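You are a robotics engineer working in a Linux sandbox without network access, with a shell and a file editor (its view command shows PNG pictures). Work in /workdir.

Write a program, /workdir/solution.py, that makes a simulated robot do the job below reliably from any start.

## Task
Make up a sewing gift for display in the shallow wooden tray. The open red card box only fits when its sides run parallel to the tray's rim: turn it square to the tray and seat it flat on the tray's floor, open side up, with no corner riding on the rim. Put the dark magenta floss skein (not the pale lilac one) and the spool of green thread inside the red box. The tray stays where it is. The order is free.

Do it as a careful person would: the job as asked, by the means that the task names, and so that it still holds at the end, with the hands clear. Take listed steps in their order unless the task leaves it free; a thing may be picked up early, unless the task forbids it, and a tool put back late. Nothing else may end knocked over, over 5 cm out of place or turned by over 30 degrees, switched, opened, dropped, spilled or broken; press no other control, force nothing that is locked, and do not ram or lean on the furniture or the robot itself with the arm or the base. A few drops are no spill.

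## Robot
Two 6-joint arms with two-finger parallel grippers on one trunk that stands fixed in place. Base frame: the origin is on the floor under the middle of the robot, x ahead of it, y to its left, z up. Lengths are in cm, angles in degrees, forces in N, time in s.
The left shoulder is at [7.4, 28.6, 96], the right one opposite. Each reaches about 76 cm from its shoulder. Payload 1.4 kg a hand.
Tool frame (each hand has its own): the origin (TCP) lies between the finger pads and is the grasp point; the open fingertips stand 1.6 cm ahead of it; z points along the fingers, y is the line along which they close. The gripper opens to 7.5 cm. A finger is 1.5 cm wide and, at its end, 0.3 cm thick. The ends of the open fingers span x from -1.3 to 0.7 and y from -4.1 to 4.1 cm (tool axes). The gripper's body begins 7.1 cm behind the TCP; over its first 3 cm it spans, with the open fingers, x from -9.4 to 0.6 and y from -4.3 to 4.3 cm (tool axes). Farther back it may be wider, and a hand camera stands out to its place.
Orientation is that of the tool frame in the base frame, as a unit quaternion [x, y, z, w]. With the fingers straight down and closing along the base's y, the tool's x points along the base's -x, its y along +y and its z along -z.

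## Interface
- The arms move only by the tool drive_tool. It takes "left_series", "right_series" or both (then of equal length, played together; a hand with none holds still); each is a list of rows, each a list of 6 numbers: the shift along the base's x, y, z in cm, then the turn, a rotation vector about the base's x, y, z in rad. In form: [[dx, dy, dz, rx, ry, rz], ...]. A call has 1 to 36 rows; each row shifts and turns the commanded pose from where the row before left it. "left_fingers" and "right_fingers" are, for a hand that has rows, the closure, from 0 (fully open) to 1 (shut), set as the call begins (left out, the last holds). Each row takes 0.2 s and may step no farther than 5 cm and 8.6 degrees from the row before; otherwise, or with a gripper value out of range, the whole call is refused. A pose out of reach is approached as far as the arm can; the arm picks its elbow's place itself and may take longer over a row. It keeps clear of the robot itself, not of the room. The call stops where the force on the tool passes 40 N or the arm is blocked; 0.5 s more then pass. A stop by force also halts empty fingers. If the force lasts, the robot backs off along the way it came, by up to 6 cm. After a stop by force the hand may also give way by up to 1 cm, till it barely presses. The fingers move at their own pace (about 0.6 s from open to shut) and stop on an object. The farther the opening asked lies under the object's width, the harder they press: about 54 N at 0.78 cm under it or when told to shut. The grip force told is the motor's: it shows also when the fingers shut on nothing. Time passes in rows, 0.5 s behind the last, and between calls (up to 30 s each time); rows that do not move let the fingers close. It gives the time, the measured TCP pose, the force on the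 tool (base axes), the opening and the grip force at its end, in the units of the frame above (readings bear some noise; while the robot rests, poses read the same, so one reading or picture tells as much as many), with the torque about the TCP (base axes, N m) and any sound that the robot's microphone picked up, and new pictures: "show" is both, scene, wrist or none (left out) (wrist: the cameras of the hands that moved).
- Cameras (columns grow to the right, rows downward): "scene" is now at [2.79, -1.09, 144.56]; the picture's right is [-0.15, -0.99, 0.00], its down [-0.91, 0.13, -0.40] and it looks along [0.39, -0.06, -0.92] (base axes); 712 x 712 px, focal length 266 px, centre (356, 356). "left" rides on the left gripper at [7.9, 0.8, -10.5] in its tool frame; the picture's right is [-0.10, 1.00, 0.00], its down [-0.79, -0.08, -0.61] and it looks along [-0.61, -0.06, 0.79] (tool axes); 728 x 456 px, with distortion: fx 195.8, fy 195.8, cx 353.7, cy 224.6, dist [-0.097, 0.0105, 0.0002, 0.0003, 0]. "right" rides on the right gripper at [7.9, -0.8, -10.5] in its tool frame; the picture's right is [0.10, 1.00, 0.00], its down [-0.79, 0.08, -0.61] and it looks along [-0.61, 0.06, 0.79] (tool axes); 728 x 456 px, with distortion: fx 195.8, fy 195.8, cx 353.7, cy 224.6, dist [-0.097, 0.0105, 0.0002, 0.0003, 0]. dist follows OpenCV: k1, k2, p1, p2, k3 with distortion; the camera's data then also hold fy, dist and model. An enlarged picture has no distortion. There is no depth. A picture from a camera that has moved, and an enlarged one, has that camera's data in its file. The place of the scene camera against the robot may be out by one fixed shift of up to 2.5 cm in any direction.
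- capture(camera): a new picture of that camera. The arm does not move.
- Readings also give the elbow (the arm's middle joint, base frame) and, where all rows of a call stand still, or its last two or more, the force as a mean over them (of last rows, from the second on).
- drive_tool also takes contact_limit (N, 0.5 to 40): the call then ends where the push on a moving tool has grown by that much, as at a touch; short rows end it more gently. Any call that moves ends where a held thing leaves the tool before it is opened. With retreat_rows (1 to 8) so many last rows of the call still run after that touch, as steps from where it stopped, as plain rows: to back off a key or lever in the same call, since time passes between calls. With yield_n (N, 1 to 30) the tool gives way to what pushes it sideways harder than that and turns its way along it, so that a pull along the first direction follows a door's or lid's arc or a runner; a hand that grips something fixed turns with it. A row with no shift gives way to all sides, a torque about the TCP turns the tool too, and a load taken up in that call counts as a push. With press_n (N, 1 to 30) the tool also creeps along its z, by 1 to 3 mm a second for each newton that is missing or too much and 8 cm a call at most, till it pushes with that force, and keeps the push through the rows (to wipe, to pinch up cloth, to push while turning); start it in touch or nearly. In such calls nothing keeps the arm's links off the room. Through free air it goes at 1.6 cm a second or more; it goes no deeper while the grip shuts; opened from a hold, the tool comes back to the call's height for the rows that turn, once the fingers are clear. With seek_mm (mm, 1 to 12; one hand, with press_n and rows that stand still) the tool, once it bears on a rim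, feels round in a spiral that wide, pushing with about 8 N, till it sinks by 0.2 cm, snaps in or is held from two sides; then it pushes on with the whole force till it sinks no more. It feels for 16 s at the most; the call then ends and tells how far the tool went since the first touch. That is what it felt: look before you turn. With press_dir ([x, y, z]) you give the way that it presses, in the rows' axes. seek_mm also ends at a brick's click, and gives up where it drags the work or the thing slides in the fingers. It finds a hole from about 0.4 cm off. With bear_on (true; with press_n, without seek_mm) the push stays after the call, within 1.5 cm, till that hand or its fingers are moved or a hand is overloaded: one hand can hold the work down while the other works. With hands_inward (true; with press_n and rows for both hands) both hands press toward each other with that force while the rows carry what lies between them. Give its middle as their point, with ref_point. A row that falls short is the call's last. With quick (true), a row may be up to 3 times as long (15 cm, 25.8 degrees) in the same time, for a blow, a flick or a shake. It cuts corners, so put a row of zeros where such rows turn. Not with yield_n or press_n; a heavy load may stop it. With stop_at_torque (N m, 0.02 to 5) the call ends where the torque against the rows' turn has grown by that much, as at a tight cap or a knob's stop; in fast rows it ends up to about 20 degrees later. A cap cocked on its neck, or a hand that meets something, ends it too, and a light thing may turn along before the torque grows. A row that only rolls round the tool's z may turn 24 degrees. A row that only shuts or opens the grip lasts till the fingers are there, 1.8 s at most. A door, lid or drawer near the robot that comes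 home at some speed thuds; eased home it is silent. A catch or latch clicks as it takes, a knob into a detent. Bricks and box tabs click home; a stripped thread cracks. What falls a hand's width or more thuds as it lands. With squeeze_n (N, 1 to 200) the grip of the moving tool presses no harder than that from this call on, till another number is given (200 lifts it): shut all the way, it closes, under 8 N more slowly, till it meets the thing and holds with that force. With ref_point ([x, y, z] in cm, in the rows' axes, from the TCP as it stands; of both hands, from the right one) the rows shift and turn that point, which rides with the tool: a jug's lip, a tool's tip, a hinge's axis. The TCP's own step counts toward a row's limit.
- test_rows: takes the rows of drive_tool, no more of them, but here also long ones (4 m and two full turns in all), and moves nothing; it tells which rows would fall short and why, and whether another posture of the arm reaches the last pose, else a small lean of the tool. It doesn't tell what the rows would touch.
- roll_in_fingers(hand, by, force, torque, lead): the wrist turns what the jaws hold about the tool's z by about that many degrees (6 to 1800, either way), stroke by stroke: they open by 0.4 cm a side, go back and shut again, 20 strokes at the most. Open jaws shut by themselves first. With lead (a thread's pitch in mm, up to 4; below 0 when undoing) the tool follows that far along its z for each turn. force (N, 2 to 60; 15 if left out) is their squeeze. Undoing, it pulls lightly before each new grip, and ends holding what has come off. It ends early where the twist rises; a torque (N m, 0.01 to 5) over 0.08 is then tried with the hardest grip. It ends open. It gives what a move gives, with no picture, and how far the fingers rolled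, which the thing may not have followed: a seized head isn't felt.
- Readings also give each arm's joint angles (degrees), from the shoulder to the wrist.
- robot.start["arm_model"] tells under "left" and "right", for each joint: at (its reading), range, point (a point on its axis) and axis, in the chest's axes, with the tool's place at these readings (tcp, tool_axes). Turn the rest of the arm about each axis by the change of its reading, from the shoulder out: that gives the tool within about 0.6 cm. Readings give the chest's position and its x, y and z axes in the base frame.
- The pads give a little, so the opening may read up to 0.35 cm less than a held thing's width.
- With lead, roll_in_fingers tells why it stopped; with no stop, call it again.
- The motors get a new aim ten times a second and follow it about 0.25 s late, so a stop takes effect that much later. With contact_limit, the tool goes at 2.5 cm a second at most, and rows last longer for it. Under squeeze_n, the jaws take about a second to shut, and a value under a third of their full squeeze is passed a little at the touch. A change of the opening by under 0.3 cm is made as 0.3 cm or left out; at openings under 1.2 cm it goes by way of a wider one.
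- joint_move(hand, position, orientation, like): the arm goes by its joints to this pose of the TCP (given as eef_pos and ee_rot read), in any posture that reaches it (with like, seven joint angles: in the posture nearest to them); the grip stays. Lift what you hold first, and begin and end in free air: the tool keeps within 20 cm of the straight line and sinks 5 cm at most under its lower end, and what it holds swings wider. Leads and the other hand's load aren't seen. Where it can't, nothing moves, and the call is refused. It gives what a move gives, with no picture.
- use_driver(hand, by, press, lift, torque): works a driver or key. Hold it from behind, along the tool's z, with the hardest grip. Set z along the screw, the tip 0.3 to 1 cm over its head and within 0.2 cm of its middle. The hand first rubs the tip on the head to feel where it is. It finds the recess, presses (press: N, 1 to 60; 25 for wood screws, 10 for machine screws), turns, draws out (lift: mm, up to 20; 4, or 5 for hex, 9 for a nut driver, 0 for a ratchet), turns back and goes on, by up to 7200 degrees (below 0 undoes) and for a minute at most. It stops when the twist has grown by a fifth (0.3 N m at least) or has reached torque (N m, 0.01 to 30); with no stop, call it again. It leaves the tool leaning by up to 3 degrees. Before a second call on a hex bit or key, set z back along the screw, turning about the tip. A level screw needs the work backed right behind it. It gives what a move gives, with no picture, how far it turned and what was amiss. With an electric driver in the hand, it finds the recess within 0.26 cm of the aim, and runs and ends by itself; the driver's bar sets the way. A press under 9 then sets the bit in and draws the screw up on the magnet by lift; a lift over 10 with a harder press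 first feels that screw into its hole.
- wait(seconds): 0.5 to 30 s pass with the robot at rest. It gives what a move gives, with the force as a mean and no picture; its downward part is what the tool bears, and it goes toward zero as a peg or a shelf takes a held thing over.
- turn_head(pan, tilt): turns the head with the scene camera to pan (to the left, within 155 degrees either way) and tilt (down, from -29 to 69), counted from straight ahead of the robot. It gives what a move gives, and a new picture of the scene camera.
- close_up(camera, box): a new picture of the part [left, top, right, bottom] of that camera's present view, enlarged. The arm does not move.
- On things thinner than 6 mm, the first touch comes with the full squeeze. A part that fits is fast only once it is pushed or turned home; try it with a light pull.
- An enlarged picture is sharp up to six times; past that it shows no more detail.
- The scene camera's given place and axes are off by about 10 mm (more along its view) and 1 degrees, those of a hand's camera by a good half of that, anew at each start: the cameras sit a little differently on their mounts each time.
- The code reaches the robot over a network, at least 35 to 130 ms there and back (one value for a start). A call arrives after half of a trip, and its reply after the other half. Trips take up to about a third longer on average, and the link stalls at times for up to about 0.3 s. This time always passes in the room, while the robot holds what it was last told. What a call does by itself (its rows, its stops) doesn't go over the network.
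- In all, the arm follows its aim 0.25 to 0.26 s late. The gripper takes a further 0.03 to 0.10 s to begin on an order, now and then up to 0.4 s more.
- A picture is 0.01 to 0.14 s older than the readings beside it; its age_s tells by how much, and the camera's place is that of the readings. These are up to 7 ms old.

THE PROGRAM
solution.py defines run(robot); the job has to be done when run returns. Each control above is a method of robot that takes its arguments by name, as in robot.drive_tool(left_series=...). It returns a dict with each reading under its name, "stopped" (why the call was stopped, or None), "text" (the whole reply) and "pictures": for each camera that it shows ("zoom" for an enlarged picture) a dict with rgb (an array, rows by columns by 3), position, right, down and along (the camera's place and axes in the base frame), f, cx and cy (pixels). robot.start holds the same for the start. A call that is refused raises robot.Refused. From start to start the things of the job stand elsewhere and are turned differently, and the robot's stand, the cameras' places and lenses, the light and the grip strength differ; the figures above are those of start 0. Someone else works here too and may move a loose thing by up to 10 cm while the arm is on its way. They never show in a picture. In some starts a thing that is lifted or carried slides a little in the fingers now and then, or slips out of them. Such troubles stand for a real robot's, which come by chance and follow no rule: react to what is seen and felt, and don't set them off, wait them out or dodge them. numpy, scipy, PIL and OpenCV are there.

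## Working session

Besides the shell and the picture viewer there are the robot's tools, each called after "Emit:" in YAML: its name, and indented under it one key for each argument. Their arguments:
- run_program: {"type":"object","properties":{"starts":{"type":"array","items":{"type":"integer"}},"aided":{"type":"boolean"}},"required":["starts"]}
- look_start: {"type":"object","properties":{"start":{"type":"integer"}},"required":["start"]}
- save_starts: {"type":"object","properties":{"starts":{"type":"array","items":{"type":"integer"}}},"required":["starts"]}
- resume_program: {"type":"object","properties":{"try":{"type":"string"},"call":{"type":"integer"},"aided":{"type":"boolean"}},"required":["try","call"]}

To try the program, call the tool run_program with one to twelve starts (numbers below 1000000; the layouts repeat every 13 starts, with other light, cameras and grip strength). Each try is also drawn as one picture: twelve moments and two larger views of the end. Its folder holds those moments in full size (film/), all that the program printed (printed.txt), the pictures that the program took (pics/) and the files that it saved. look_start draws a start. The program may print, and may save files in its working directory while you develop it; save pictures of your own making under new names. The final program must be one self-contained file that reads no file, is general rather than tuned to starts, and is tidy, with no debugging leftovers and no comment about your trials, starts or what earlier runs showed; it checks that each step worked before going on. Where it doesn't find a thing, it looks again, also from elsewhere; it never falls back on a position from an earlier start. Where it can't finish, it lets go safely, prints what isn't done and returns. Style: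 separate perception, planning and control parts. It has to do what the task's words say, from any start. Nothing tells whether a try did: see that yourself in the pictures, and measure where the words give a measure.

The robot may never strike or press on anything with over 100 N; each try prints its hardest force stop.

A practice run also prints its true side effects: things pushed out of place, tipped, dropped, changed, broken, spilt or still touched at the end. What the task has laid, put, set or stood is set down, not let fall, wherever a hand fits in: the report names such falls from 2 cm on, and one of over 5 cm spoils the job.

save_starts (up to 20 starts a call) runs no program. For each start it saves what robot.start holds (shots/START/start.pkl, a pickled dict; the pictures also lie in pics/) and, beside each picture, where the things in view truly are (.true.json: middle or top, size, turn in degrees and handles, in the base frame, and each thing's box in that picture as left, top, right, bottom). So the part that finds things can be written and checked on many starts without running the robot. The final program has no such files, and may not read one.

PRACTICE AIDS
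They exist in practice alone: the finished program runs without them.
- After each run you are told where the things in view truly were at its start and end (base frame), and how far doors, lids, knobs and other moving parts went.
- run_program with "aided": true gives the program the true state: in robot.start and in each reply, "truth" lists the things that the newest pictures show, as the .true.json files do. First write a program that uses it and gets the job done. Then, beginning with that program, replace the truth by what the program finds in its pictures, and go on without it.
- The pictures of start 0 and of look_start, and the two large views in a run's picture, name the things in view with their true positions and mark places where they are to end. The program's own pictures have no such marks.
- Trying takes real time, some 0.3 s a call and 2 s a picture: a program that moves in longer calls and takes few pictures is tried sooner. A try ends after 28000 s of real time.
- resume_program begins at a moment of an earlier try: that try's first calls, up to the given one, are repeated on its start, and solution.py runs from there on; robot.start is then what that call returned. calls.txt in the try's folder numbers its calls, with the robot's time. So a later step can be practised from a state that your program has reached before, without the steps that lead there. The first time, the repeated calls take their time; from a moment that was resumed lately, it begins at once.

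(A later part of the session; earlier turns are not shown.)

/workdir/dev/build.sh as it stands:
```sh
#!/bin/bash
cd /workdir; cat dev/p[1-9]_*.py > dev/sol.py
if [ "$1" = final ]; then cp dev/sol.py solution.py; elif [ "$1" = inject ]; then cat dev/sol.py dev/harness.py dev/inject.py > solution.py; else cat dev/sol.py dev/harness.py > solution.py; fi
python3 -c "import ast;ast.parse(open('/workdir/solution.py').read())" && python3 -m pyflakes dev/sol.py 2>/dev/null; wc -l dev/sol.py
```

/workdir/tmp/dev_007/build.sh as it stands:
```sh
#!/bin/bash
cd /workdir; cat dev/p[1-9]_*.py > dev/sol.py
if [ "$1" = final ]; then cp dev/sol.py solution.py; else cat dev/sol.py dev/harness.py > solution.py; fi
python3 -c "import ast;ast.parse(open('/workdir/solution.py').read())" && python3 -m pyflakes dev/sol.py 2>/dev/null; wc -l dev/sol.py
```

```bash
cd /workdir; cat dev/p4_arm.py dev/p5_plan.py
```

```text
# ----------------------------------------------------------------------------
# Planning: the arm
# ----------------------------------------------------------------------------

def tool_pose(point, facing=0.0, tilt=0.0, roll=0.0):
    """The tool pointing down, its camera looking along `facing`, its fingers tilted that way."""
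    return shift(*point) @ turn(z=facing) @ turn(x=roll) @ turn(y=180 - tilt)


def row(before, after):
    """The row that takes the tool from one pose to another."""
    return [*(after - before)[:3, 3], *np.radians(step_of(after @ inverse(before))[3:])]


class Arm:
    """Kinematics of an arm: a swivel, three hinges in one plane, a wrist yaw and a roll."""

    def __init__(self, model, chest):
        used = [i for i, axis in enumerate(model["axis"]) if np.any(axis)]
        self.points = np.array(model["point"])[used] + chest
        self.axes = unit(np.array(model["axis"])[used])
        self.limits = np.array(model["range"])[used] - np.array(model["at"])[used, None]
        self.home = shift(*(np.array(model["tcp"]) + chest))
        self.home[:3, :3] = Rotation.from_matrix(np.transpose(model["tool_axes"])).as_matrix()
        points, axes = self.points, self.axes
        along = np.linalg.lstsq(np.column_stack([axes[4], -axes[5]]), points[5] - points[4], rcond=None)[0]
        wrist = points[4] + along[0] * axes[4]
        self.wrist = carry(inverse(self.home), wrist)
        self.shoulder = np.linalg.norm((points[1] - points[0])[:2])
        self.links = np.linalg.norm([points[2] - points[1], points[3] - points[2], wrist - points[3]], axis=1)
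        side = axes[1] * np.sign(np.cross(wrist - points[0], axes[1])[2])
        self.signs = np.sign([axes[0, 2], axes[1] @ side, axes[2] @ side, axes[3] @ side,
                              axes[4] @ np.cross(self.home[:3, 2], side), axes[5] @ self.home[:3, 2]])
        self.at_home = self.solve(self.home)[0]

    def solve(self, poses):
        """The six angles of tool poses, and how much more the elbow could stretch."""
        upper, fore, last = self.links
        wrist = poses[..., :3, :3] @ self.wrist + poses[..., :3, 3]
        x, y = wrist[..., 0] - self.points[0, 0], wrist[..., 1] - self.points[0, 1]
        swivel = np.arctan2(y, x)
        side = np.stack([-np.sin(swivel), np.cos(swivel), 0 * swivel], -1)
        tool_x, tool_y, tool_z = (poses[..., :3, k] for k in range(3))
        dip = np.arctan2(-tool_z[..., 2], tool_z[..., 0] * np.cos(swivel) + tool_z[..., 1] * np.sin(swivel))
        out = np.hypot(x, y) - self.shoulder - last * np.cos(dip)
        up = wrist[..., 2] - self.points[1, 2] + last * np.sin(dip)
        span = np.hypot(out, up)
        elbow = np.arccos(np.clip((span ** 2 - upper ** 2 - fore ** 2) / (2 * upper * fore), -1, 1))
        lift = -np.arctan2(up, out) - np.arctan2(fore * np.sin(elbow), upper + fore * np.cos(elbow))
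        yaw = np.arcsin(np.clip(np.sum(tool_z * side, -1), -1, 1))
        roll = np.arctan2(np.sum(tool_x * side, -1), np.sum(tool_y * side, -1))
        return np.degrees(np.stack([swivel, lift, elbow, dip - lift - elbow, yaw, roll], -1)), upper + fore - span

    def room(self, poses):
        """How far tool poses are within reach and clear of the trunk, in cm; four degrees of a joint count as one."""
        angles, stretch = self.solve(poses)
        joints = self.signs * (angles - self.at_home)
        spare = np.minimum(joints - self.limits[:, 0], self.limits[:, 1] - joints).min(-1)
        ahead = poses[..., 0, :3] @ HAND_CAMERA + poses[..., 0, 3] - TRUNK_FRONT
        return np.minimum(np.minimum(stretch, spare / 4), ahead)

    def roll(self, poses):
        """The last joint's turn at tool poses."""
        angles = self.solve(poses)[0][..., 5].reshape(-1, 1)
        turns = np.tile(np.eye(4), (len(angles), 1, 1))
        turns[:, :3, :3] = Rotation.from_rotvec(angles * [0, 0, 1], degrees=True).as_matrix()
        return turns.reshape(poses.shape)

    def turned(self, pose, turns):
        """The tool's pose after small turns of the joints."""
        slope = slopes(lambda step: self.solve(pose @ nudge(step))[0])
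        return pose @ nudge(np.linalg.lstsq(slope, turns, rcond=None)[0])

    def swivel(self, point):
        return np.degrees(np.arctan2(*(point[:2] - self.points[0, :2])[::-1]))

    def facing(self, pose):
        """The way that the tool faces, counted so that the wrist can turn from any one to any other."""
        swivel = self.swivel(pose[:3, 3])
        return swivel + wrap(heading(pose @ turn(z=90)) - 90 - swivel)

    def path(self, start, end, pace):
        """Tool poses that ease from one pose to another, about `pace` cm apart."""
        first, last = self.facing(start), self.facing(end)
        slant = turn(z=-first) @ shift(*-start[:3, 3]) @ start
        change = step_of(turn(z=-last) @ end @ inverse(slant))[3:]
        way = end[:3, 3] - start[:3, 3]
        angle = abs(last - first) + np.linalg.norm(change)
        count = max(2, int(np.ceil(max(np.linalg.norm(way) / pace, angle / min(5, 3 * pace)))))
        parts = np.linspace(0, 1, count + 1)
        return np.array([shift(*(start[:3, 3] + part * way)) @ turn(z=first + part * (last - first))
                         @ turn(*(part * change)) @ slant for part in parts ** 2 * (3 - 2 * parts)])


# ----------------------------------------------------------------------------
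# Planning: grips and goals
# ----------------------------------------------------------------------------

@dataclass
class Plan:
    """Which hand takes a thing, the tool's pose in the thing's frame, and the thing's poses at its goal."""
    hand: "Hand"
    grip: np.ndarray
    stages: np.ndarray
    cost: float

    @property
    def goal(self):
        return self.stages[-1]


def surface(scene, names):
    """Points on those of the named things that were found."""
    return np.vstack([carry(scene.poses[name], SURFACES[name]) for name in names if name in scene.poses]
                     + [np.zeros((1, 3))])


def hand_spheres(openings):
    """Centres and radii of spheres that cover the fingers at these openings, the gripper's body and the camera."""
    along, across = np.array([-0.39, 0, -0.92]), np.array([0.92, 0, -0.39])
    fingers = [FINGER_END + back * along + edge * (0.45 + 0.18 * back) * across + [0, side * (opening / 2 + 0.2), 0]
               for back, edge, side, opening in product((0.3, 1.4, 2.6, 4.0, 5.5), (-1, 1), (-1, 1), openings)]
    body = [(x, y, -9.3) for x, y in product((-1.6, -7.2), (-2.1, 2.1))] + [HAND_CAMERA]
    return np.array(fingers + body), np.array([0.3] * len(fingers) + [3.0] * len(body))


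def shortfall(value, least, ample):
    """A cost that is nil from `ample` up, rises to four at `least` and is infinite below."""
    return np.where(value < least, np.inf, 4 * (np.maximum(ample - value, 0) / (ample - least)) ** 2)


def strain(hand, tools, openings, obstacles, bench):
    """How ill tool poses suit a hand, by its reach and by its distance from the obstacles."""
    room = np.minimum(hand.room(tools), hand.room(raised(tools, HOVER)))
    cost = 2 * shortfall(room, 0.6, 3.5)
    centres, radii = hand_spheres(openings)
    within = np.isfinite(cost)
    points = centres @ np.swapaxes(tools[within][:, :3, :3], 1, 2) + tools[within][:, None, :3, 3]
    gap = (cKDTree(obstacles).query(points, distance_upper_bound=5)[0] - radii).min(1, initial=9)
    height = (points[..., 2] - radii)[:, radii > 1].min(1, initial=bench + 9) - bench
    cost[within] += 2 * shortfall(gap, 0.1, 1.3) + shortfall(height, 1.2, 3.5)
    return cost


def grip_at(end, facing, tilt, roll=0.0):
    """The tool's pose that has the fingers' ends at this point."""
    return tool_pose(end, facing, tilt, roll) @ shift(*-FINGER_END)


def resting(name, pose):
    """The level frame under a thing, with x along it if it lies."""
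    if name == "spool" and is_lying(pose):
        middle = carry(pose, [0, 0, SPOOL_HEIGHT / 2])
        return shift(*middle[:2], middle[2] - SPOOL_RADIUS) @ turn(z=heading(pose @ turn(y=-90)))
    return pose


def list_grips(name, scene):
    """The ways to take a thing, as tool poses in its frame, and how little each is liked."""
    pose, tilts = scene.poses[name], np.arange(5, 36, 5)
    if name == "box":
        options = [(grip_at((end * (BOX[0] - BOX_WALL) / 2, along, BOX[2] - BOX_BITE), facing, tilt),
                    (along / 4) ** 2 + ((tilt - 20) / 12) ** 2)
                   for end, facing, along, tilt in product((-1, 1), (-90, 90), range(-4, 5, 2), tilts)]
    elif name == "skein":
        options = [(grip_at((along, 0, -SKEIN_BITE * scene.propped(name)), facing, tilt, roll),
                    (along / 2) ** 2 + ((tilt - 20) / 12) ** 2 + (roll / 12) ** 2)
                   for facing, along, tilt, roll in product((0, 180), SKEIN_GRIPS, tilts, range(-30, 31, 10))]
    elif is_lying(pose):
        options = [(grip_at((0, 0, 0.4), facing, tilt, roll), ((tilt - 20) / 12) ** 2 + (roll / 12) ** 2)
                   for facing, tilt, roll in product((0, 180), tilts, range(-20, 21, 10))]
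    else:
        options = [(grip_at((0, 0, SPOOL_BITE), facing, tilt), ((tilt - 20) / 12) ** 2)
                   for facing, tilt in product(range(0, 360, 15), tilts)]
    grips, costs = map(np.array, zip(*options))
    return inverse(pose) @ resting(name, pose) @ grips, costs


def entering(low, angle, gap, rise):
    """The box's pose against its seat while it goes in, tipped about its long bottom edge on side `low`.

    That edge is `rise` above the tray's floor, and the wall over it stands `gap` off the rim.
    """
    leaning = max(TRAY[2] - TRAY_FLOOR - rise, 0) * np.tan(np.radians(angle))
    edge = TRAY[1] / 2 - TRAY_WALL - gap - leaning
    return shift(0, low * edge, rise) @ turn(x=-low * angle) @ shift(y=-low * BOX[1] / 2)


def diagonals(box):
    """The four ways in which the skein fits on the box's floor."""
    return [box @ shift(z=BOX_WALL) @ turn(z=angle) for angle in (DIAGONAL, -DIAGONAL, 180 + DIAGONAL, 180 - DIAGONAL)]


def free_spots(scene):
    """The roomiest spot in each quarter of the box's floor, beside the skein or the place kept for it."""
    box = scene.poses["box"]
    skein = scene.poses["skein"] if scene.in_box("skein") else diagonals(box)[0]
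    taken = cKDTree(np.vstack([SURFACES["box"], carry(inverse(box) @ skein, SURFACES["skein"])])[:, :2])
    quarter = np.array(list(product(np.arange(0, BOX[0] / 2, 0.25), np.arange(0, BOX[1] / 2, 0.25))))
    spots = [quarter * signs for signs in product((-1, 1), (-1, 1))]
    free = [taken.query(points)[0] for points in spots]
    return [box @ shift(*points[room.argmax()], BOX_WALL)
            for points, room in zip(spots, free) if room.max() > SPOOL_RADIUS + 1.2]


def list_goals(name, scene):
    """Where the task wants a thing: for each choice its poses on the way in, the last being final."""
    if name == "box":
        seats = [scene.poses["tray"] @ shift(z=TRAY_FLOOR) @ turn(z=angle) for angle in (0, 180)]
        return np.array([[seat @ entering(low, TIPPING, 1.0, 0.7), seat] for seat, low in product(seats, (-1, 1))])
    if name == "skein":
        axis = shift(z=SKEIN_HEIGHT / 2)
        return np.array([[pose @ axis @ turn(x=roll) @ inverse(axis)]
                         for pose, roll in product(diagonals(scene.poses["box"]), (0, -10, 10, -20, 20))])
    attitude = inverse(resting(name, scene.poses[name])) @ scene.poses[name]
    return np.array([[spot @ turn(z=angle) @ attitude] for spot, angle in product(free_spots(scene), range(0, 360, 15))])


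def plan_move(name, scene, hands):
    """The easiest hand, grip and goal for taking a thing to its place."""
    pose, goals, plans = scene.poses[name], list_goals(name, scene), []
    if not len(goals):
        raise Trouble(f"there is no room for the {name}")
    others = [other for other in SURFACES if other != name]
    at_pick = surface(scene, others)
    at_goal = surface(scene, [other for other in others if (name, other) != ("box", "tray")])
    loose = cKDTree(surface(scene, [other for other in others if name != "box" and other in ("skein", "spool")]))
    gaps = np.array([loose.query(carry(goal[-1], SURFACES[name]))[0].min() for goal in goals])
    swings = np.array([step_of(goal[-1] @ inverse(pose))[3:] for goal in goals])
    goal_costs = shortfall(gaps, 0.3, 1.2) + np.sum((swings / [20, 20, 120]) ** 2, 1)
    grips, liking = list_grips(name, scene)
    take, leave = OPENINGS[name]
    for hand in hands:
        picking = liking + strain(hand, pose @ grips, np.linspace(0.3, take, 4), at_pick, scene.bench)
        best = np.argsort(picking)[:150]
        placing = strain(hand, goals[:, :, None] @ grips[best], [leave], at_goal, scene.bench).max(1)
        costs = goal_costs[:, None] + placing + picking[best]
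        goal, grip = np.unravel_index(costs.argmin(), costs.shape)
        plans.append(Plan(hand, grips[best[grip]], goals[goal], costs.min()))
    plan = min(plans, key=lambda plan: plan.cost)
    if not np.isfinite(plan.cost):
        raise Trouble(f"no hand can take the {name} to its place")
    return plan


def vantage(hand, point):
    """A pose within reach, high over the bench, from which the hand's camera has a free view of a point."""
    tilts = np.arange(0, 61, 5)
    poses = np.array([tool_pose(point, hand.arm.swivel(point), tilt) @ shift(-2.5, 0, -VANTAGE / np.cos(np.radians(tilt)))
                      for tilt in tilts])
    return poses[np.argmax(np.minimum(hand.room(poses), 3) - np.abs(tilts - 15) / 50)]


def carrying_height(name, scene, start, end):
    """How high a thing's foot has to be to pass over all that lies near its way."""
    way = cKDTree(np.linspace(start[:2, 3], end[:2, 3], 40))
    points = surface(scene, [other for other in SURFACES if other != name])
    near = way.query(points[:, :2])[0] < np.linalg.norm(SURFACES[name][:, :2], axis=1).max() + 3
    return max(points[near, 2].max(initial=scene.bench), start[2, 3], end[2, 3]) + HEADROOM[name]
```

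```bash
cd /workdir; cat dev/p6_control.py
```

```text
# ----------------------------------------------------------------------------
# Control: the cameras and the hands
# ----------------------------------------------------------------------------

class Camera:
    def __init__(self, robot, name):
        self.robot, self.name = robot, name

    def look(self):
        return View(self.robot.capture(camera=self.name)["pictures"][self.name])

    def close_up(self, middle, half):
        box = [float(edge) for edge in (*(middle - half), *(middle + half))]
        return View(self.robot.close_up(camera=self.name, box=box)["pictures"]["zoom"])

    def zoom(self, plain, point, reach):
        """An enlarged view of what lies within reach of a point in the camera's present view."""
        half = reach * plain.focal[0] / np.linalg.norm(point - plain.pose[:3, 3])
        if half > plain.size.min() / 2:
            return copy(plain)
        view = self.close_up(np.clip(plain.pixels(point), half, plain.size - half), half)
        view.pose = plain.pose @ inverse(plain.told) @ view.told
        return view


class Head(Camera):
    def __init__(self, robot):
        super().__init__(robot, "scene")
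        self.last = None
        robot.turn_head(pan=0, tilt=HEAD_TILT)

    def survey(self):
        scene = survey(self.look(), self.zoom, self.last)
        self.last = scene or self.last
        return scene


class Hand(Camera):
    """An arm with its gripper and camera.

    Its readings are off by a shift in the world and by a bend in the wrist. These two
    errors are learnt anew whenever its camera sights a thing of known pose.
    """

    def __init__(self, robot, side):
        super().__init__(robot, side)
        self.outward = 1 if side == "left" else -1
        self.arm = Arm(robot.start["arm_model"][side], np.array(robot.start["chest position"]))
        self.errors = np.eye(4), np.eye(4)
        self.camera_error = np.eye(4)
        self.trail = np.zeros(6)  # how far each joint is taken to trail its command
        self.held = None          # the pose of the held thing in the tool frame
        self.taken = None         # the reading at which it was taken
        self.note(robot.start)

    def note(self, reply):
        self.reading = shift(*reply[f"{self.name}_eef_pos"])
        self.reading[:3, :3] = Rotation.from_quat(reply[f"{self.name}_ee_rot"]).as_matrix()
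        self.opening = reply[f"{self.name}_gripper_width"]
        self.borne = reply[f"{self.name}_contact_force"][2]

    def bend(self, readings):
        """The wrist's error in the tool frame; it does not roll with the tool."""
        roll = self.arm.roll(readings)
        return inverse(roll) @ self.errors[1] @ roll

    def as_true(self, reading):
        return self.errors[0] @ reading @ self.bend(reading)

    def as_read(self, poses):
        readings = shifted = inverse(self.errors[0]) @ poses
        for _ in range(2):
            readings = shifted @ inverse(self.bend(readings))
        return readings

    @property
    def pose(self):
        return self.as_true(self.reading)

    def room(self, poses):
        return self.arm.room(self.as_read(poses))

    def look(self):
        view = super().look()
        view.pose = self.pose @ self.camera_error @ inverse(self.reading) @ view.told
        return view

    def learn(self, view, correction):
        """Take it that the hand, and its view with it, truly lies where the correction moves it."""
        tool, roll, bend = correction @ self.pose, self.arm.roll(self.reading), np.eye(4)
        bend[:3, :3] = self.reading[:3, :3].T @ tool[:3, :3]
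        self.errors = shift(*(tool - self.reading)[:3, 3]), roll @ bend @ inverse(roll)
        view.pose = correction @ view.pose

    def find_camera(self):
        """Measure where the camera sits by the fingertips, seen against several parts of the bench."""
        tips = View(self.robot.start["pictures"][self.name]).pixels(carry(self.reading, FINGER_CORNER))
        views = []
        for x, y in ((42, 30), (38, 42), (38, 52), (34, 38), (42, 20)):
            self.go(tool_pose((x, self.outward * y, 92)), opening=FULL_OPENING)
            views.append(self.close_up(tips, np.array([100, 55])))
            told = inverse(self.reading) @ views[-1].told
            found = camera_from_fingers(views, told, self.opening) if len(views) >= 3 else None
            if found is not None:
                self.camera_error = found @ inverse(told)
                return

    def drive(self, rows, opening=None, **options):
        if opening is not None:
            options[f"{self.name}_fingers"] = 1 - opening / FULL_OPENING
        for first in range(0, len(rows), 36):
            try:
                reply = self.robot.drive_tool(**{f"{self.name}_series": rows[first:first + 36]}, **options)
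            except self.robot.Refused as refusal:
                raise Trouble(f"a move of the {self.name} hand was refused: {refusal}") from refusal
            self.note(reply)
            if reply["stopped"]:
                self.trail = np.zeros(6)
                raise Trouble(f"the {self.name} hand was stopped: {reply['stopped']}")

    def go(self, reading, pace=3.0, **options):
        """Move till the readings show a pose, and tell how far each joint fell short.

        A first row takes up the friction of the joints that turn back.
        """
        path = self.arm.path(self.reading, reading, pace)
        angles = self.arm.solve(path)[0]
        turns = wrap(np.diff(angles, axis=0))
        lead = np.clip(self.trail + 8 * turns.sum(0), -FRICTION, FRICTION) - self.trail
        for step in (lead, *turns):
            self.trail = np.clip(self.trail + step, -FRICTION, FRICTION)
        rows = [row(self.reading, self.arm.turned(self.reading, lead)), *map(row, path, path[1:]), STILL]
        self.drive(rows, **options)
        return wrap(angles[-1] - self.arm.solve(self.reading)[0])

    def move(self, pose, pace=3.0, **options):
        return self.go(self.as_read(pose), pace, **options)

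    def relax(self, short):
        """Take back what the joints fell short, so that a blocked hand stops pushing and does not spring."""
        self.drive([row(self.reading, self.arm.turned(self.reading, -short / 4))] * 4 + [STILL])

    def place(self, pose, within=0.2):
        """Move gently, and then make up for what the soft joints fall short."""
        short = np.zeros(6)
        for _ in range(3):
            miss = step_of(inverse(self.pose) @ pose)
            if np.linalg.norm(miss[:3]) < within and np.linalg.norm(miss[3:]) < 4 * within:
                return
            short += self.move(pose, 0.6, contact_limit=GUARD)
        missed = np.linalg.norm((self.pose - pose)[:3, 3])
        wound_up = np.linalg.norm((self.arm.turned(self.reading, short) - self.reading)[:3, 3])
        if missed > 0.25 and wound_up > 0.8:
            self.relax(short)
        if missed > 1.5:
            raise Trouble(f"the {self.name} hand does not get where it should")

    def touch_down(self, pose, beyond=0.8):
        """Sink on to a pose in short steps till something bears the hand, at most `beyond` below it."""
        short, stalls = np.zeros(6), 0
        if self.pose[2, 3] > pose[2, 3] + 1.2:
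            short += self.move(raised(pose, 0.7), 0.5, contact_limit=GUARD)
        while self.pose[2, 3] > pose[2, 3] - beyond + 0.2:
            before = self.pose[2, 3]
            short += self.move(raised(pose, before - 0.5 - pose[2, 3]), 0.25, contact_limit=GUARD)
            stalls = stalls + 1 if self.pose[2, 3] > before - 0.2 else 0
            if stalls and (self.borne > 3.0 or stalls > 3):
                return self.relax(short)

    def set_fingers(self, opening, **options):
        self.drive([STILL] * 6, opening, **options)

    def park(self):
        """Stand aside, out of the head camera's way."""
        with suppress(Trouble):
            self.go(tool_pose((30, 43 * self.outward, 98), -40 * self.outward, 35), opening=FULL_OPENING)


# ----------------------------------------------------------------------------
# Control: keeping the hand and the things in sight
# ----------------------------------------------------------------------------

def check_unmoved(name, seen, known, distance=3.0):
    change = step_of(inverse(known) @ seen)
    if np.linalg.norm(change[:3]) > distance or (name != "spool" and abs(change[5]) > 10):
        raise Trouble(f"the {name} is no longer where it was")


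def take_bearings(hand, scene):
    """Learn the hand's errors, however large, from a look down on the box."""
    box = scene.poses["box"]
    hand.move(vantage(hand, box[:3, 3]))
    seen, view = find_box(hand.look(), hand.zoom)
    if seen is not None:
        seen = seen @ turn(z=180 * (seen[:3, 0] @ box[:3, 0] < 0))
        fit = settle_box(view, seen, seen @ inverse(box) @ scene.poses["tray"])
    if seen is None or not fit.good(35, 0.6):
        raise Trouble(f"the {hand.name} hand's camera does not show the box")
    check_unmoved("box", fit.pose, box, 7.0)
    hand.learn(view, box @ inverse(fit.pose))


def sight_box(hand, scene):
    """Learn the hand's errors from a close look at the box, which must be where it was."""
    view, box = hand.look(), scene.poses["box"]
    fit = best_fit([fit_box(view, box, [2, 2, 0.7, 1.5, 1.5, 5], search, scene.poses["tray"]) for search in (10, 35)])
    if not fit.good(35, 0.5):
        raise Trouble("the box does not show where it was")
    check_unmoved("box", fit.pose, box)
    hand.learn(view, box @ inverse(fit.pose))
    return view


def sight_tray(hand, scene):
    """Learn the hand's errors from a look at the empty tray."""
    view, tray = hand.look(), scene.poses["tray"]
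    for spread in ((0,), (-1.5, 0, 1.5)):
        fit = best_fit([fit_tray(view, tray @ shift(x, y), [0.6, 0.6, 0.5, 1, 1, 1], None, scene.poses["box"])
                        for x, y in product(spread, spread)])
        if fit.good(50, 0.7):
            break
    if not fit.good(35, 0.55):
        raise Trouble("the tray does not show where it was")
    hand.learn(view, tray @ inverse(fit.pose))


def see_loose(name, view, guess):
    """The pose of the skein or the spool that rests near a guess."""
    seen = (track_skein if name == "skein" else track_spool)(view, guess)
    if seen is None:
        raise Trouble(f"the {name} does not show where it was")
    check_unmoved(name, seen, guess)
    return seen


def pinches(hand, box):
    """Whether the fingers' ends are on an end wall of a box with this pose."""
    x, y, z = np.abs(carry(inverse(box) @ hand.pose, FINGER_END))
    return abs(x - BOX[0] / 2) < 1.5 and y < BOX[1] / 2 + 0.5 and z < BOX[2] + 0.5


def see_held(name, hand, view, tray=None):
    """Measure anew how the thing sits in the fingers."""
    guess = hand.pose @ hand.held
    if name == "box":
        fit = track_box(view, guess, tray)
        seen = fit.pose if fit.good(25, 0.55) and pinches(hand, fit.pose) else None
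    elif name == "skein":
        seen = track_skein(view, guess)
    else:
        fit = fit_outline(view, spool_outline, guess, [0.5, 0.5, 0.5, 0.1, 0.1, 0.1], 12)
        seen = fit.pose if fit.good(10, 0.3) else None
    if hand.opening < LEAST_WIDTH[name] or (seen is None and name == "box"):
        raise Trouble(f"the {name} is not in the hand as it should be")
    if seen is not None:
        hand.held = inverse(hand.pose) @ seen


def see_box_over_tray(hand, scene):
    """Measure the held box and, as far as it shows, the tray under it; the tray's fit is returned."""
    view = hand.look()
    see_held("box", hand, view, scene.poses["tray"])
    scene.poses["box"] = hand.pose @ hand.held
    fit = fit_tray(view, scene.poses["tray"], [0.7, 0.7, 0.05, 0.15, 0.15, 1.5], None, scene.poses["box"])
    if fit.good(15, 0.5):
        scene.poses["tray"] = fit.pose
    return fit


# ----------------------------------------------------------------------------
# Control: the steps
# ----------------------------------------------------------------------------

def take(name, plan, scene):
    """Come down on a thing, looking at it at every stage, and shut the fingers on it."""
    hand, pose, propped = plan.hand, scene.poses[name], scene.propped(name)
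    hand.move(raised(pose @ plan.grip, HOVER + 2), opening=OPENINGS[name][0])
    for height in (4.0, 2.0 if name == "skein" else 0.0, None):
        if name == "box":
            sight_box(hand, scene)
        else:
            pose = scene.poses[name] = see_loose(name, hand.look(), pose)
        if height is not None:
            hand.place(raised(pose @ plan.grip, height))
    if name == "skein" and not propped:
        hand.touch_down(pose @ plan.grip, 1.3)
        pose = raised(pose, (hand.pose - pose @ plan.grip)[2, 3])
    else:
        hand.place(pose @ plan.grip)
    hand.held, hand.taken = inverse(hand.pose) @ pose, hand.reading
    hand.set_fingers(0.0, squeeze_n=SQUEEZE[name])
    if hand.opening < LEAST_WIDTH[name]:
        raise Trouble(f"the fingers missed the {name}")


def bring(name, plan, scene, goal, errors=None):
    """Lift the held thing, see that it came along, and carry it level to above its goal."""
    hand = plan.hand
    start = hand.pose @ hand.held
    height = carrying_height(name, scene, start, goal)
    hand.place(raised(start, height - start[2, 3]) @ inverse(hand.held), 0.4)
    see_held(name, hand, hand.look())
    hand.errors = errors or hand.errors
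    hand.move(raised(goal, height - goal[2, 3]) @ inverse(hand.held), 1.5)


def let_go(name, hand):
    hand.held = None
    hand.set_fingers(OPENINGS[name][1], squeeze_n=200)


def still_holds(name, hand):
    """Whether the thing is still between the fingers; the box's wall is too thin to be felt there."""
    if name != "box":
        return hand.opening >= LEAST_WIDTH[name]
    fit = track_box(hand.look(), hand.pose @ hand.held)
    return not fit.good(25, 0.55) or pinches(hand, fit.pose)


def put_back(name, hand, scene):
    """Set what the hand still holds down where it was taken."""
    origin = hand.as_true(hand.taken)
    if np.linalg.norm((hand.pose - origin)[:2, 3]) > 2:
        height = max(hand.pose[2, 3], scene.bench + SPOOL_HEIGHT + 2 + (origin[2, 3] - scene.bench))
        hand.move(raised(hand.pose, height - hand.pose[2, 3]), 0.7)
        hand.move(raised(origin, height - origin[2, 3]), 1.5)
    hand.touch_down(origin)


def withdraw(name, hand, scene):
    """Leave the hand empty and parked, whatever state a step has left it in."""
    if hand.held is not None:
        with suppress(Trouble):
            if still_holds(name, hand):
                put_back(name, hand, scene)
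        with suppress(Trouble):
            let_go(name, hand)
    if hand.pose[2, 3] < scene.bench + 10:
        with suppress(Trouble):
            hand.move(raised(hand.pose, scene.bench + 12 - hand.pose[2, 3]), 0.8)
    hand.park()


def seat_box(plan, scene):
    """Put one long edge of the box into the tray, slide it up to the rim and lower the other edge."""
    hand = plan.hand
    seat = inverse(scene.poses["tray"]) @ plan.goal @ shift(x=-0.3 * np.sign(plan.grip[0, 3]))
    low = np.sign((inverse(plan.goal) @ plan.stages[0])[1, 2])
    at_box, at_tray = hand.errors, None
    if not scene.within("tray", scene.poses["box"][:3, 3], 4.0):
        for pose in (vantage(hand, plan.goal[:3, 3]), *(raised(plan.goal @ plan.grip, HOVER + more) for more in (3, -1))):
            hand.move(pose)
            sight_tray(hand, scene)
        hand.move(raised(hand.pose, 4))
        at_tray, hand.errors = hand.errors, at_box
    take("box", plan, scene)
    bring("box", plan, scene, plan.goal @ shift(y=-low), at_tray)
    if see_box_over_tray(hand, scene).share < 0.3:
        raise Trouble("the tray does not show under the box")

    def target(angle, gap, rise):
        return scene.poses["tray"] @ seat @ entering(low, angle, gap, rise) @ inverse(hand.held)

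    for push in (0.0, 0.2, 0.4):
        for slant in ((TIPPING, 1.0, 2.8), (TIPPING, 0.8, 0.7), (TIPPING, 0.1, 0.7),
                      (6, -push, 0.6), (3, 0.1 - push, 0.5)):
            hand.place(target(*slant), 0.12)
            see_box_over_tray(hand, scene)
        hand.touch_down(target(0, 0.1, 0))
        see_box_over_tray(hand, scene)
        if scene.seated(1.0):
            return let_go("box", hand)
        hand.place(raised(hand.pose, 2.5), 0.4)
        see_box_over_tray(hand, scene)
    raise Trouble("the box does not go down into the tray")


def put_in_box(name, plan, scene):
    hand = plan.hand
    take(name, plan, scene)
    bring(name, plan, scene, plan.goal)
    for height in (BOX[2] + 0.7, 1.8):
        see_held(name, hand, sight_box(hand, scene))
        hand.place(raised(plan.goal, height) @ inverse(hand.held))
    hand.touch_down(plan.goal @ inverse(hand.held))
    let_go(name, hand)


def look_round(head, hands):
    """Survey the bench by the head, and look for what that misses from over the bench with each hand."""
    scene = head.survey() or head.survey()
    for hand, y in product(hands, (12, 38)):
        if scene and len(scene.poses) == len(SURFACES):
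            break
        with suppress(Trouble):
            if scene:
                take_bearings(hand, scene)
            hand.move(tool_pose((44, y * hand.outward, 100), 0, 20))
            scene = scene or survey(hand.look(), hand.zoom)
            if scene:
                find_loose(hand.look(), scene)
        hand.park()
    return scene


def move_thing(name, scene, hands):
    """One go at taking a thing to its place; the hand ends empty and parked."""
    hand = plan_move(name, scene, hands).hand
    try:
        take_bearings(hand, scene)
        plan = plan_move(name, scene, [hand])
        if name == "box":
            seat_box(plan, scene)
        else:
            put_in_box(name, plan, scene)
    finally:
        withdraw(name, hand, scene)


def run(robot):
    head, hands = Head(robot), [Hand(robot, side) for side in ("left", "right")]
    for hand in hands:
        with suppress(Trouble):
            hand.find_camera()
        hand.park()
    goes = Counter()
    while True:
        scene = look_round(head, hands)
        if scene is None:
            print("Not done: the red box or the wooden tray was not found.")
            return
        unfinished = scene.unfinished()
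        name = next((name for name in unfinished if name in scene.poses and goes[name] < GOES), None)
        if name is None:
            break
        goes[name] += 1
        try:
            move_thing(name, scene, hands)
        except Trouble as trouble:
            print(f"Trouble with the {name}: {trouble}. Looking again.")
    for name in unfinished:
        print(f"Not done: {TASKS[name]}" + ("." if name in scene.poses else "; it was not found."))
    if not unfinished:
        print("Done: the box is seated in the tray, with the skein and the spool in it.")
```

```bash
cd /workdir; sed -i "s/^_NAMES, _PART = .*/_NAMES, _PART = ['skein', 'box', 'skein', 'spool'], (0.45, 0.9)/" dev/inject.py; tail -1 dev/inject.py; dev/build.sh inject; cat dev/harness.py
```

```text
_NAMES, _PART = ['skein', 'box', 'skein', 'spool'], (0.45, 0.9)
1609 dev/sol.py


# ---- practice harness ----
import sys, pickle as _pk, traceback as _tb, time as _time, builtins as _bi
np.set_printoptions(precision=2, suppress=True, linewidth=220)
_run = run
_lines = []


def print(*a):
    t = ' '.join(map(str, a))
    _lines.append(t)
    if t.startswith(('TROUBLE', 'Trouble', 'Done', 'Not done', 'Traceback')):
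        _bi.print(t[:400] if not t.startswith('Traceback') else t)


class _Log:
    def __init__(s, robot):
        s.r, s.Refused, s.log, s.n = robot, robot.Refused, [], 0
        s.start = robot.start
        s.keep('start', {}, robot.start)

    def keep(s, name, args, r):
        e = {k: v for k, v in r.items() if k != 'pictures'}
        e['pictures'] = {k: {**p, 'rgb': cv2.imencode('.png', p['rgb'])[1]} for k, p in (r.get('pictures') or {}).items()}
        s.log.append((name, args, e))

    def __getattr__(s, name):
        def call(**a):
            r = getattr(s.r, name)(**a)
            s.n += 1
            s.keep(name, a, r)
            if name == 'drive_tool':
                h = 'left' if 'left_series' in a else 'right'
                t = np.sum(a[h + '_series'][1:], 0)
                print('      #%d t%.0f %s d%s r%s -> %s F%s w%.2f %s' % (s.n, r['clock'], h[0], t[:3], np.degrees(t[3:]).round(1), np.array(r[h + '_eef_pos']), np.array(r[h + '_contact_force']), r[h + '_gripper_width'], r['stopped'] or ''))
            else:
                print('      #%d %s %s' % (s.n, name, a.get('camera', '')))
            return r
        return call


def _after(name, tell):
    f = globals()[name]

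    def g(*a, **k):
        r = f(*a, **k)
        try:
            print(tell(r, *a, **k))
        except Exception as e:
            print('   (%s: %r)' % (name, e))
        return r
    globals()[name] = g


_after('look_round', lambda s, *a: 'scene %.2f %s %s' % (s.bench, ' '.join('%s%s' % (k, step_of(v)) for k, v in s.poses.items()), s.unfinished()))
_after('plan_move', lambda p, name, *a: 'plan %s %s %.1f %s' % (name, p.hand.name, p.cost, step_of(p.grip)))
_after('take_bearings', lambda r, h, s: 'errors %s %s %s cam %s' % (h.name, h.errors[0][:3, 3], step_of(h.errors[1])[3:], h.camera_error[:3, 3]))
_after('see_held', lambda r, name, h, *a: '   held %s %s at %s' % (name, step_of(h.held), step_of(h.pose @ h.held)))
_after('see_box_over_tray', lambda f, *a: '   tray fit %d %.2f %s' % (f.matched, f.share, step_of(f.pose)))
_relax = Hand.relax
Hand.relax = lambda s, short: (print('   relax', short, sys._getframe(1).f_code.co_name), _relax(s, short))[1]
_after('still_holds', lambda r, *a: '   still holds %s' % r)


def run(robot):
    log = _Log(robot)
    try:
        _run(log)
    except Exception:
        print(_tb.format_exc())
    print('cpu', _time.process_time())
    open('trace.txt', 'w').write('\n'.join(_lines) + '\n')
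    _pk.dump(log.log, open('log.pkl', 'wb'))
```

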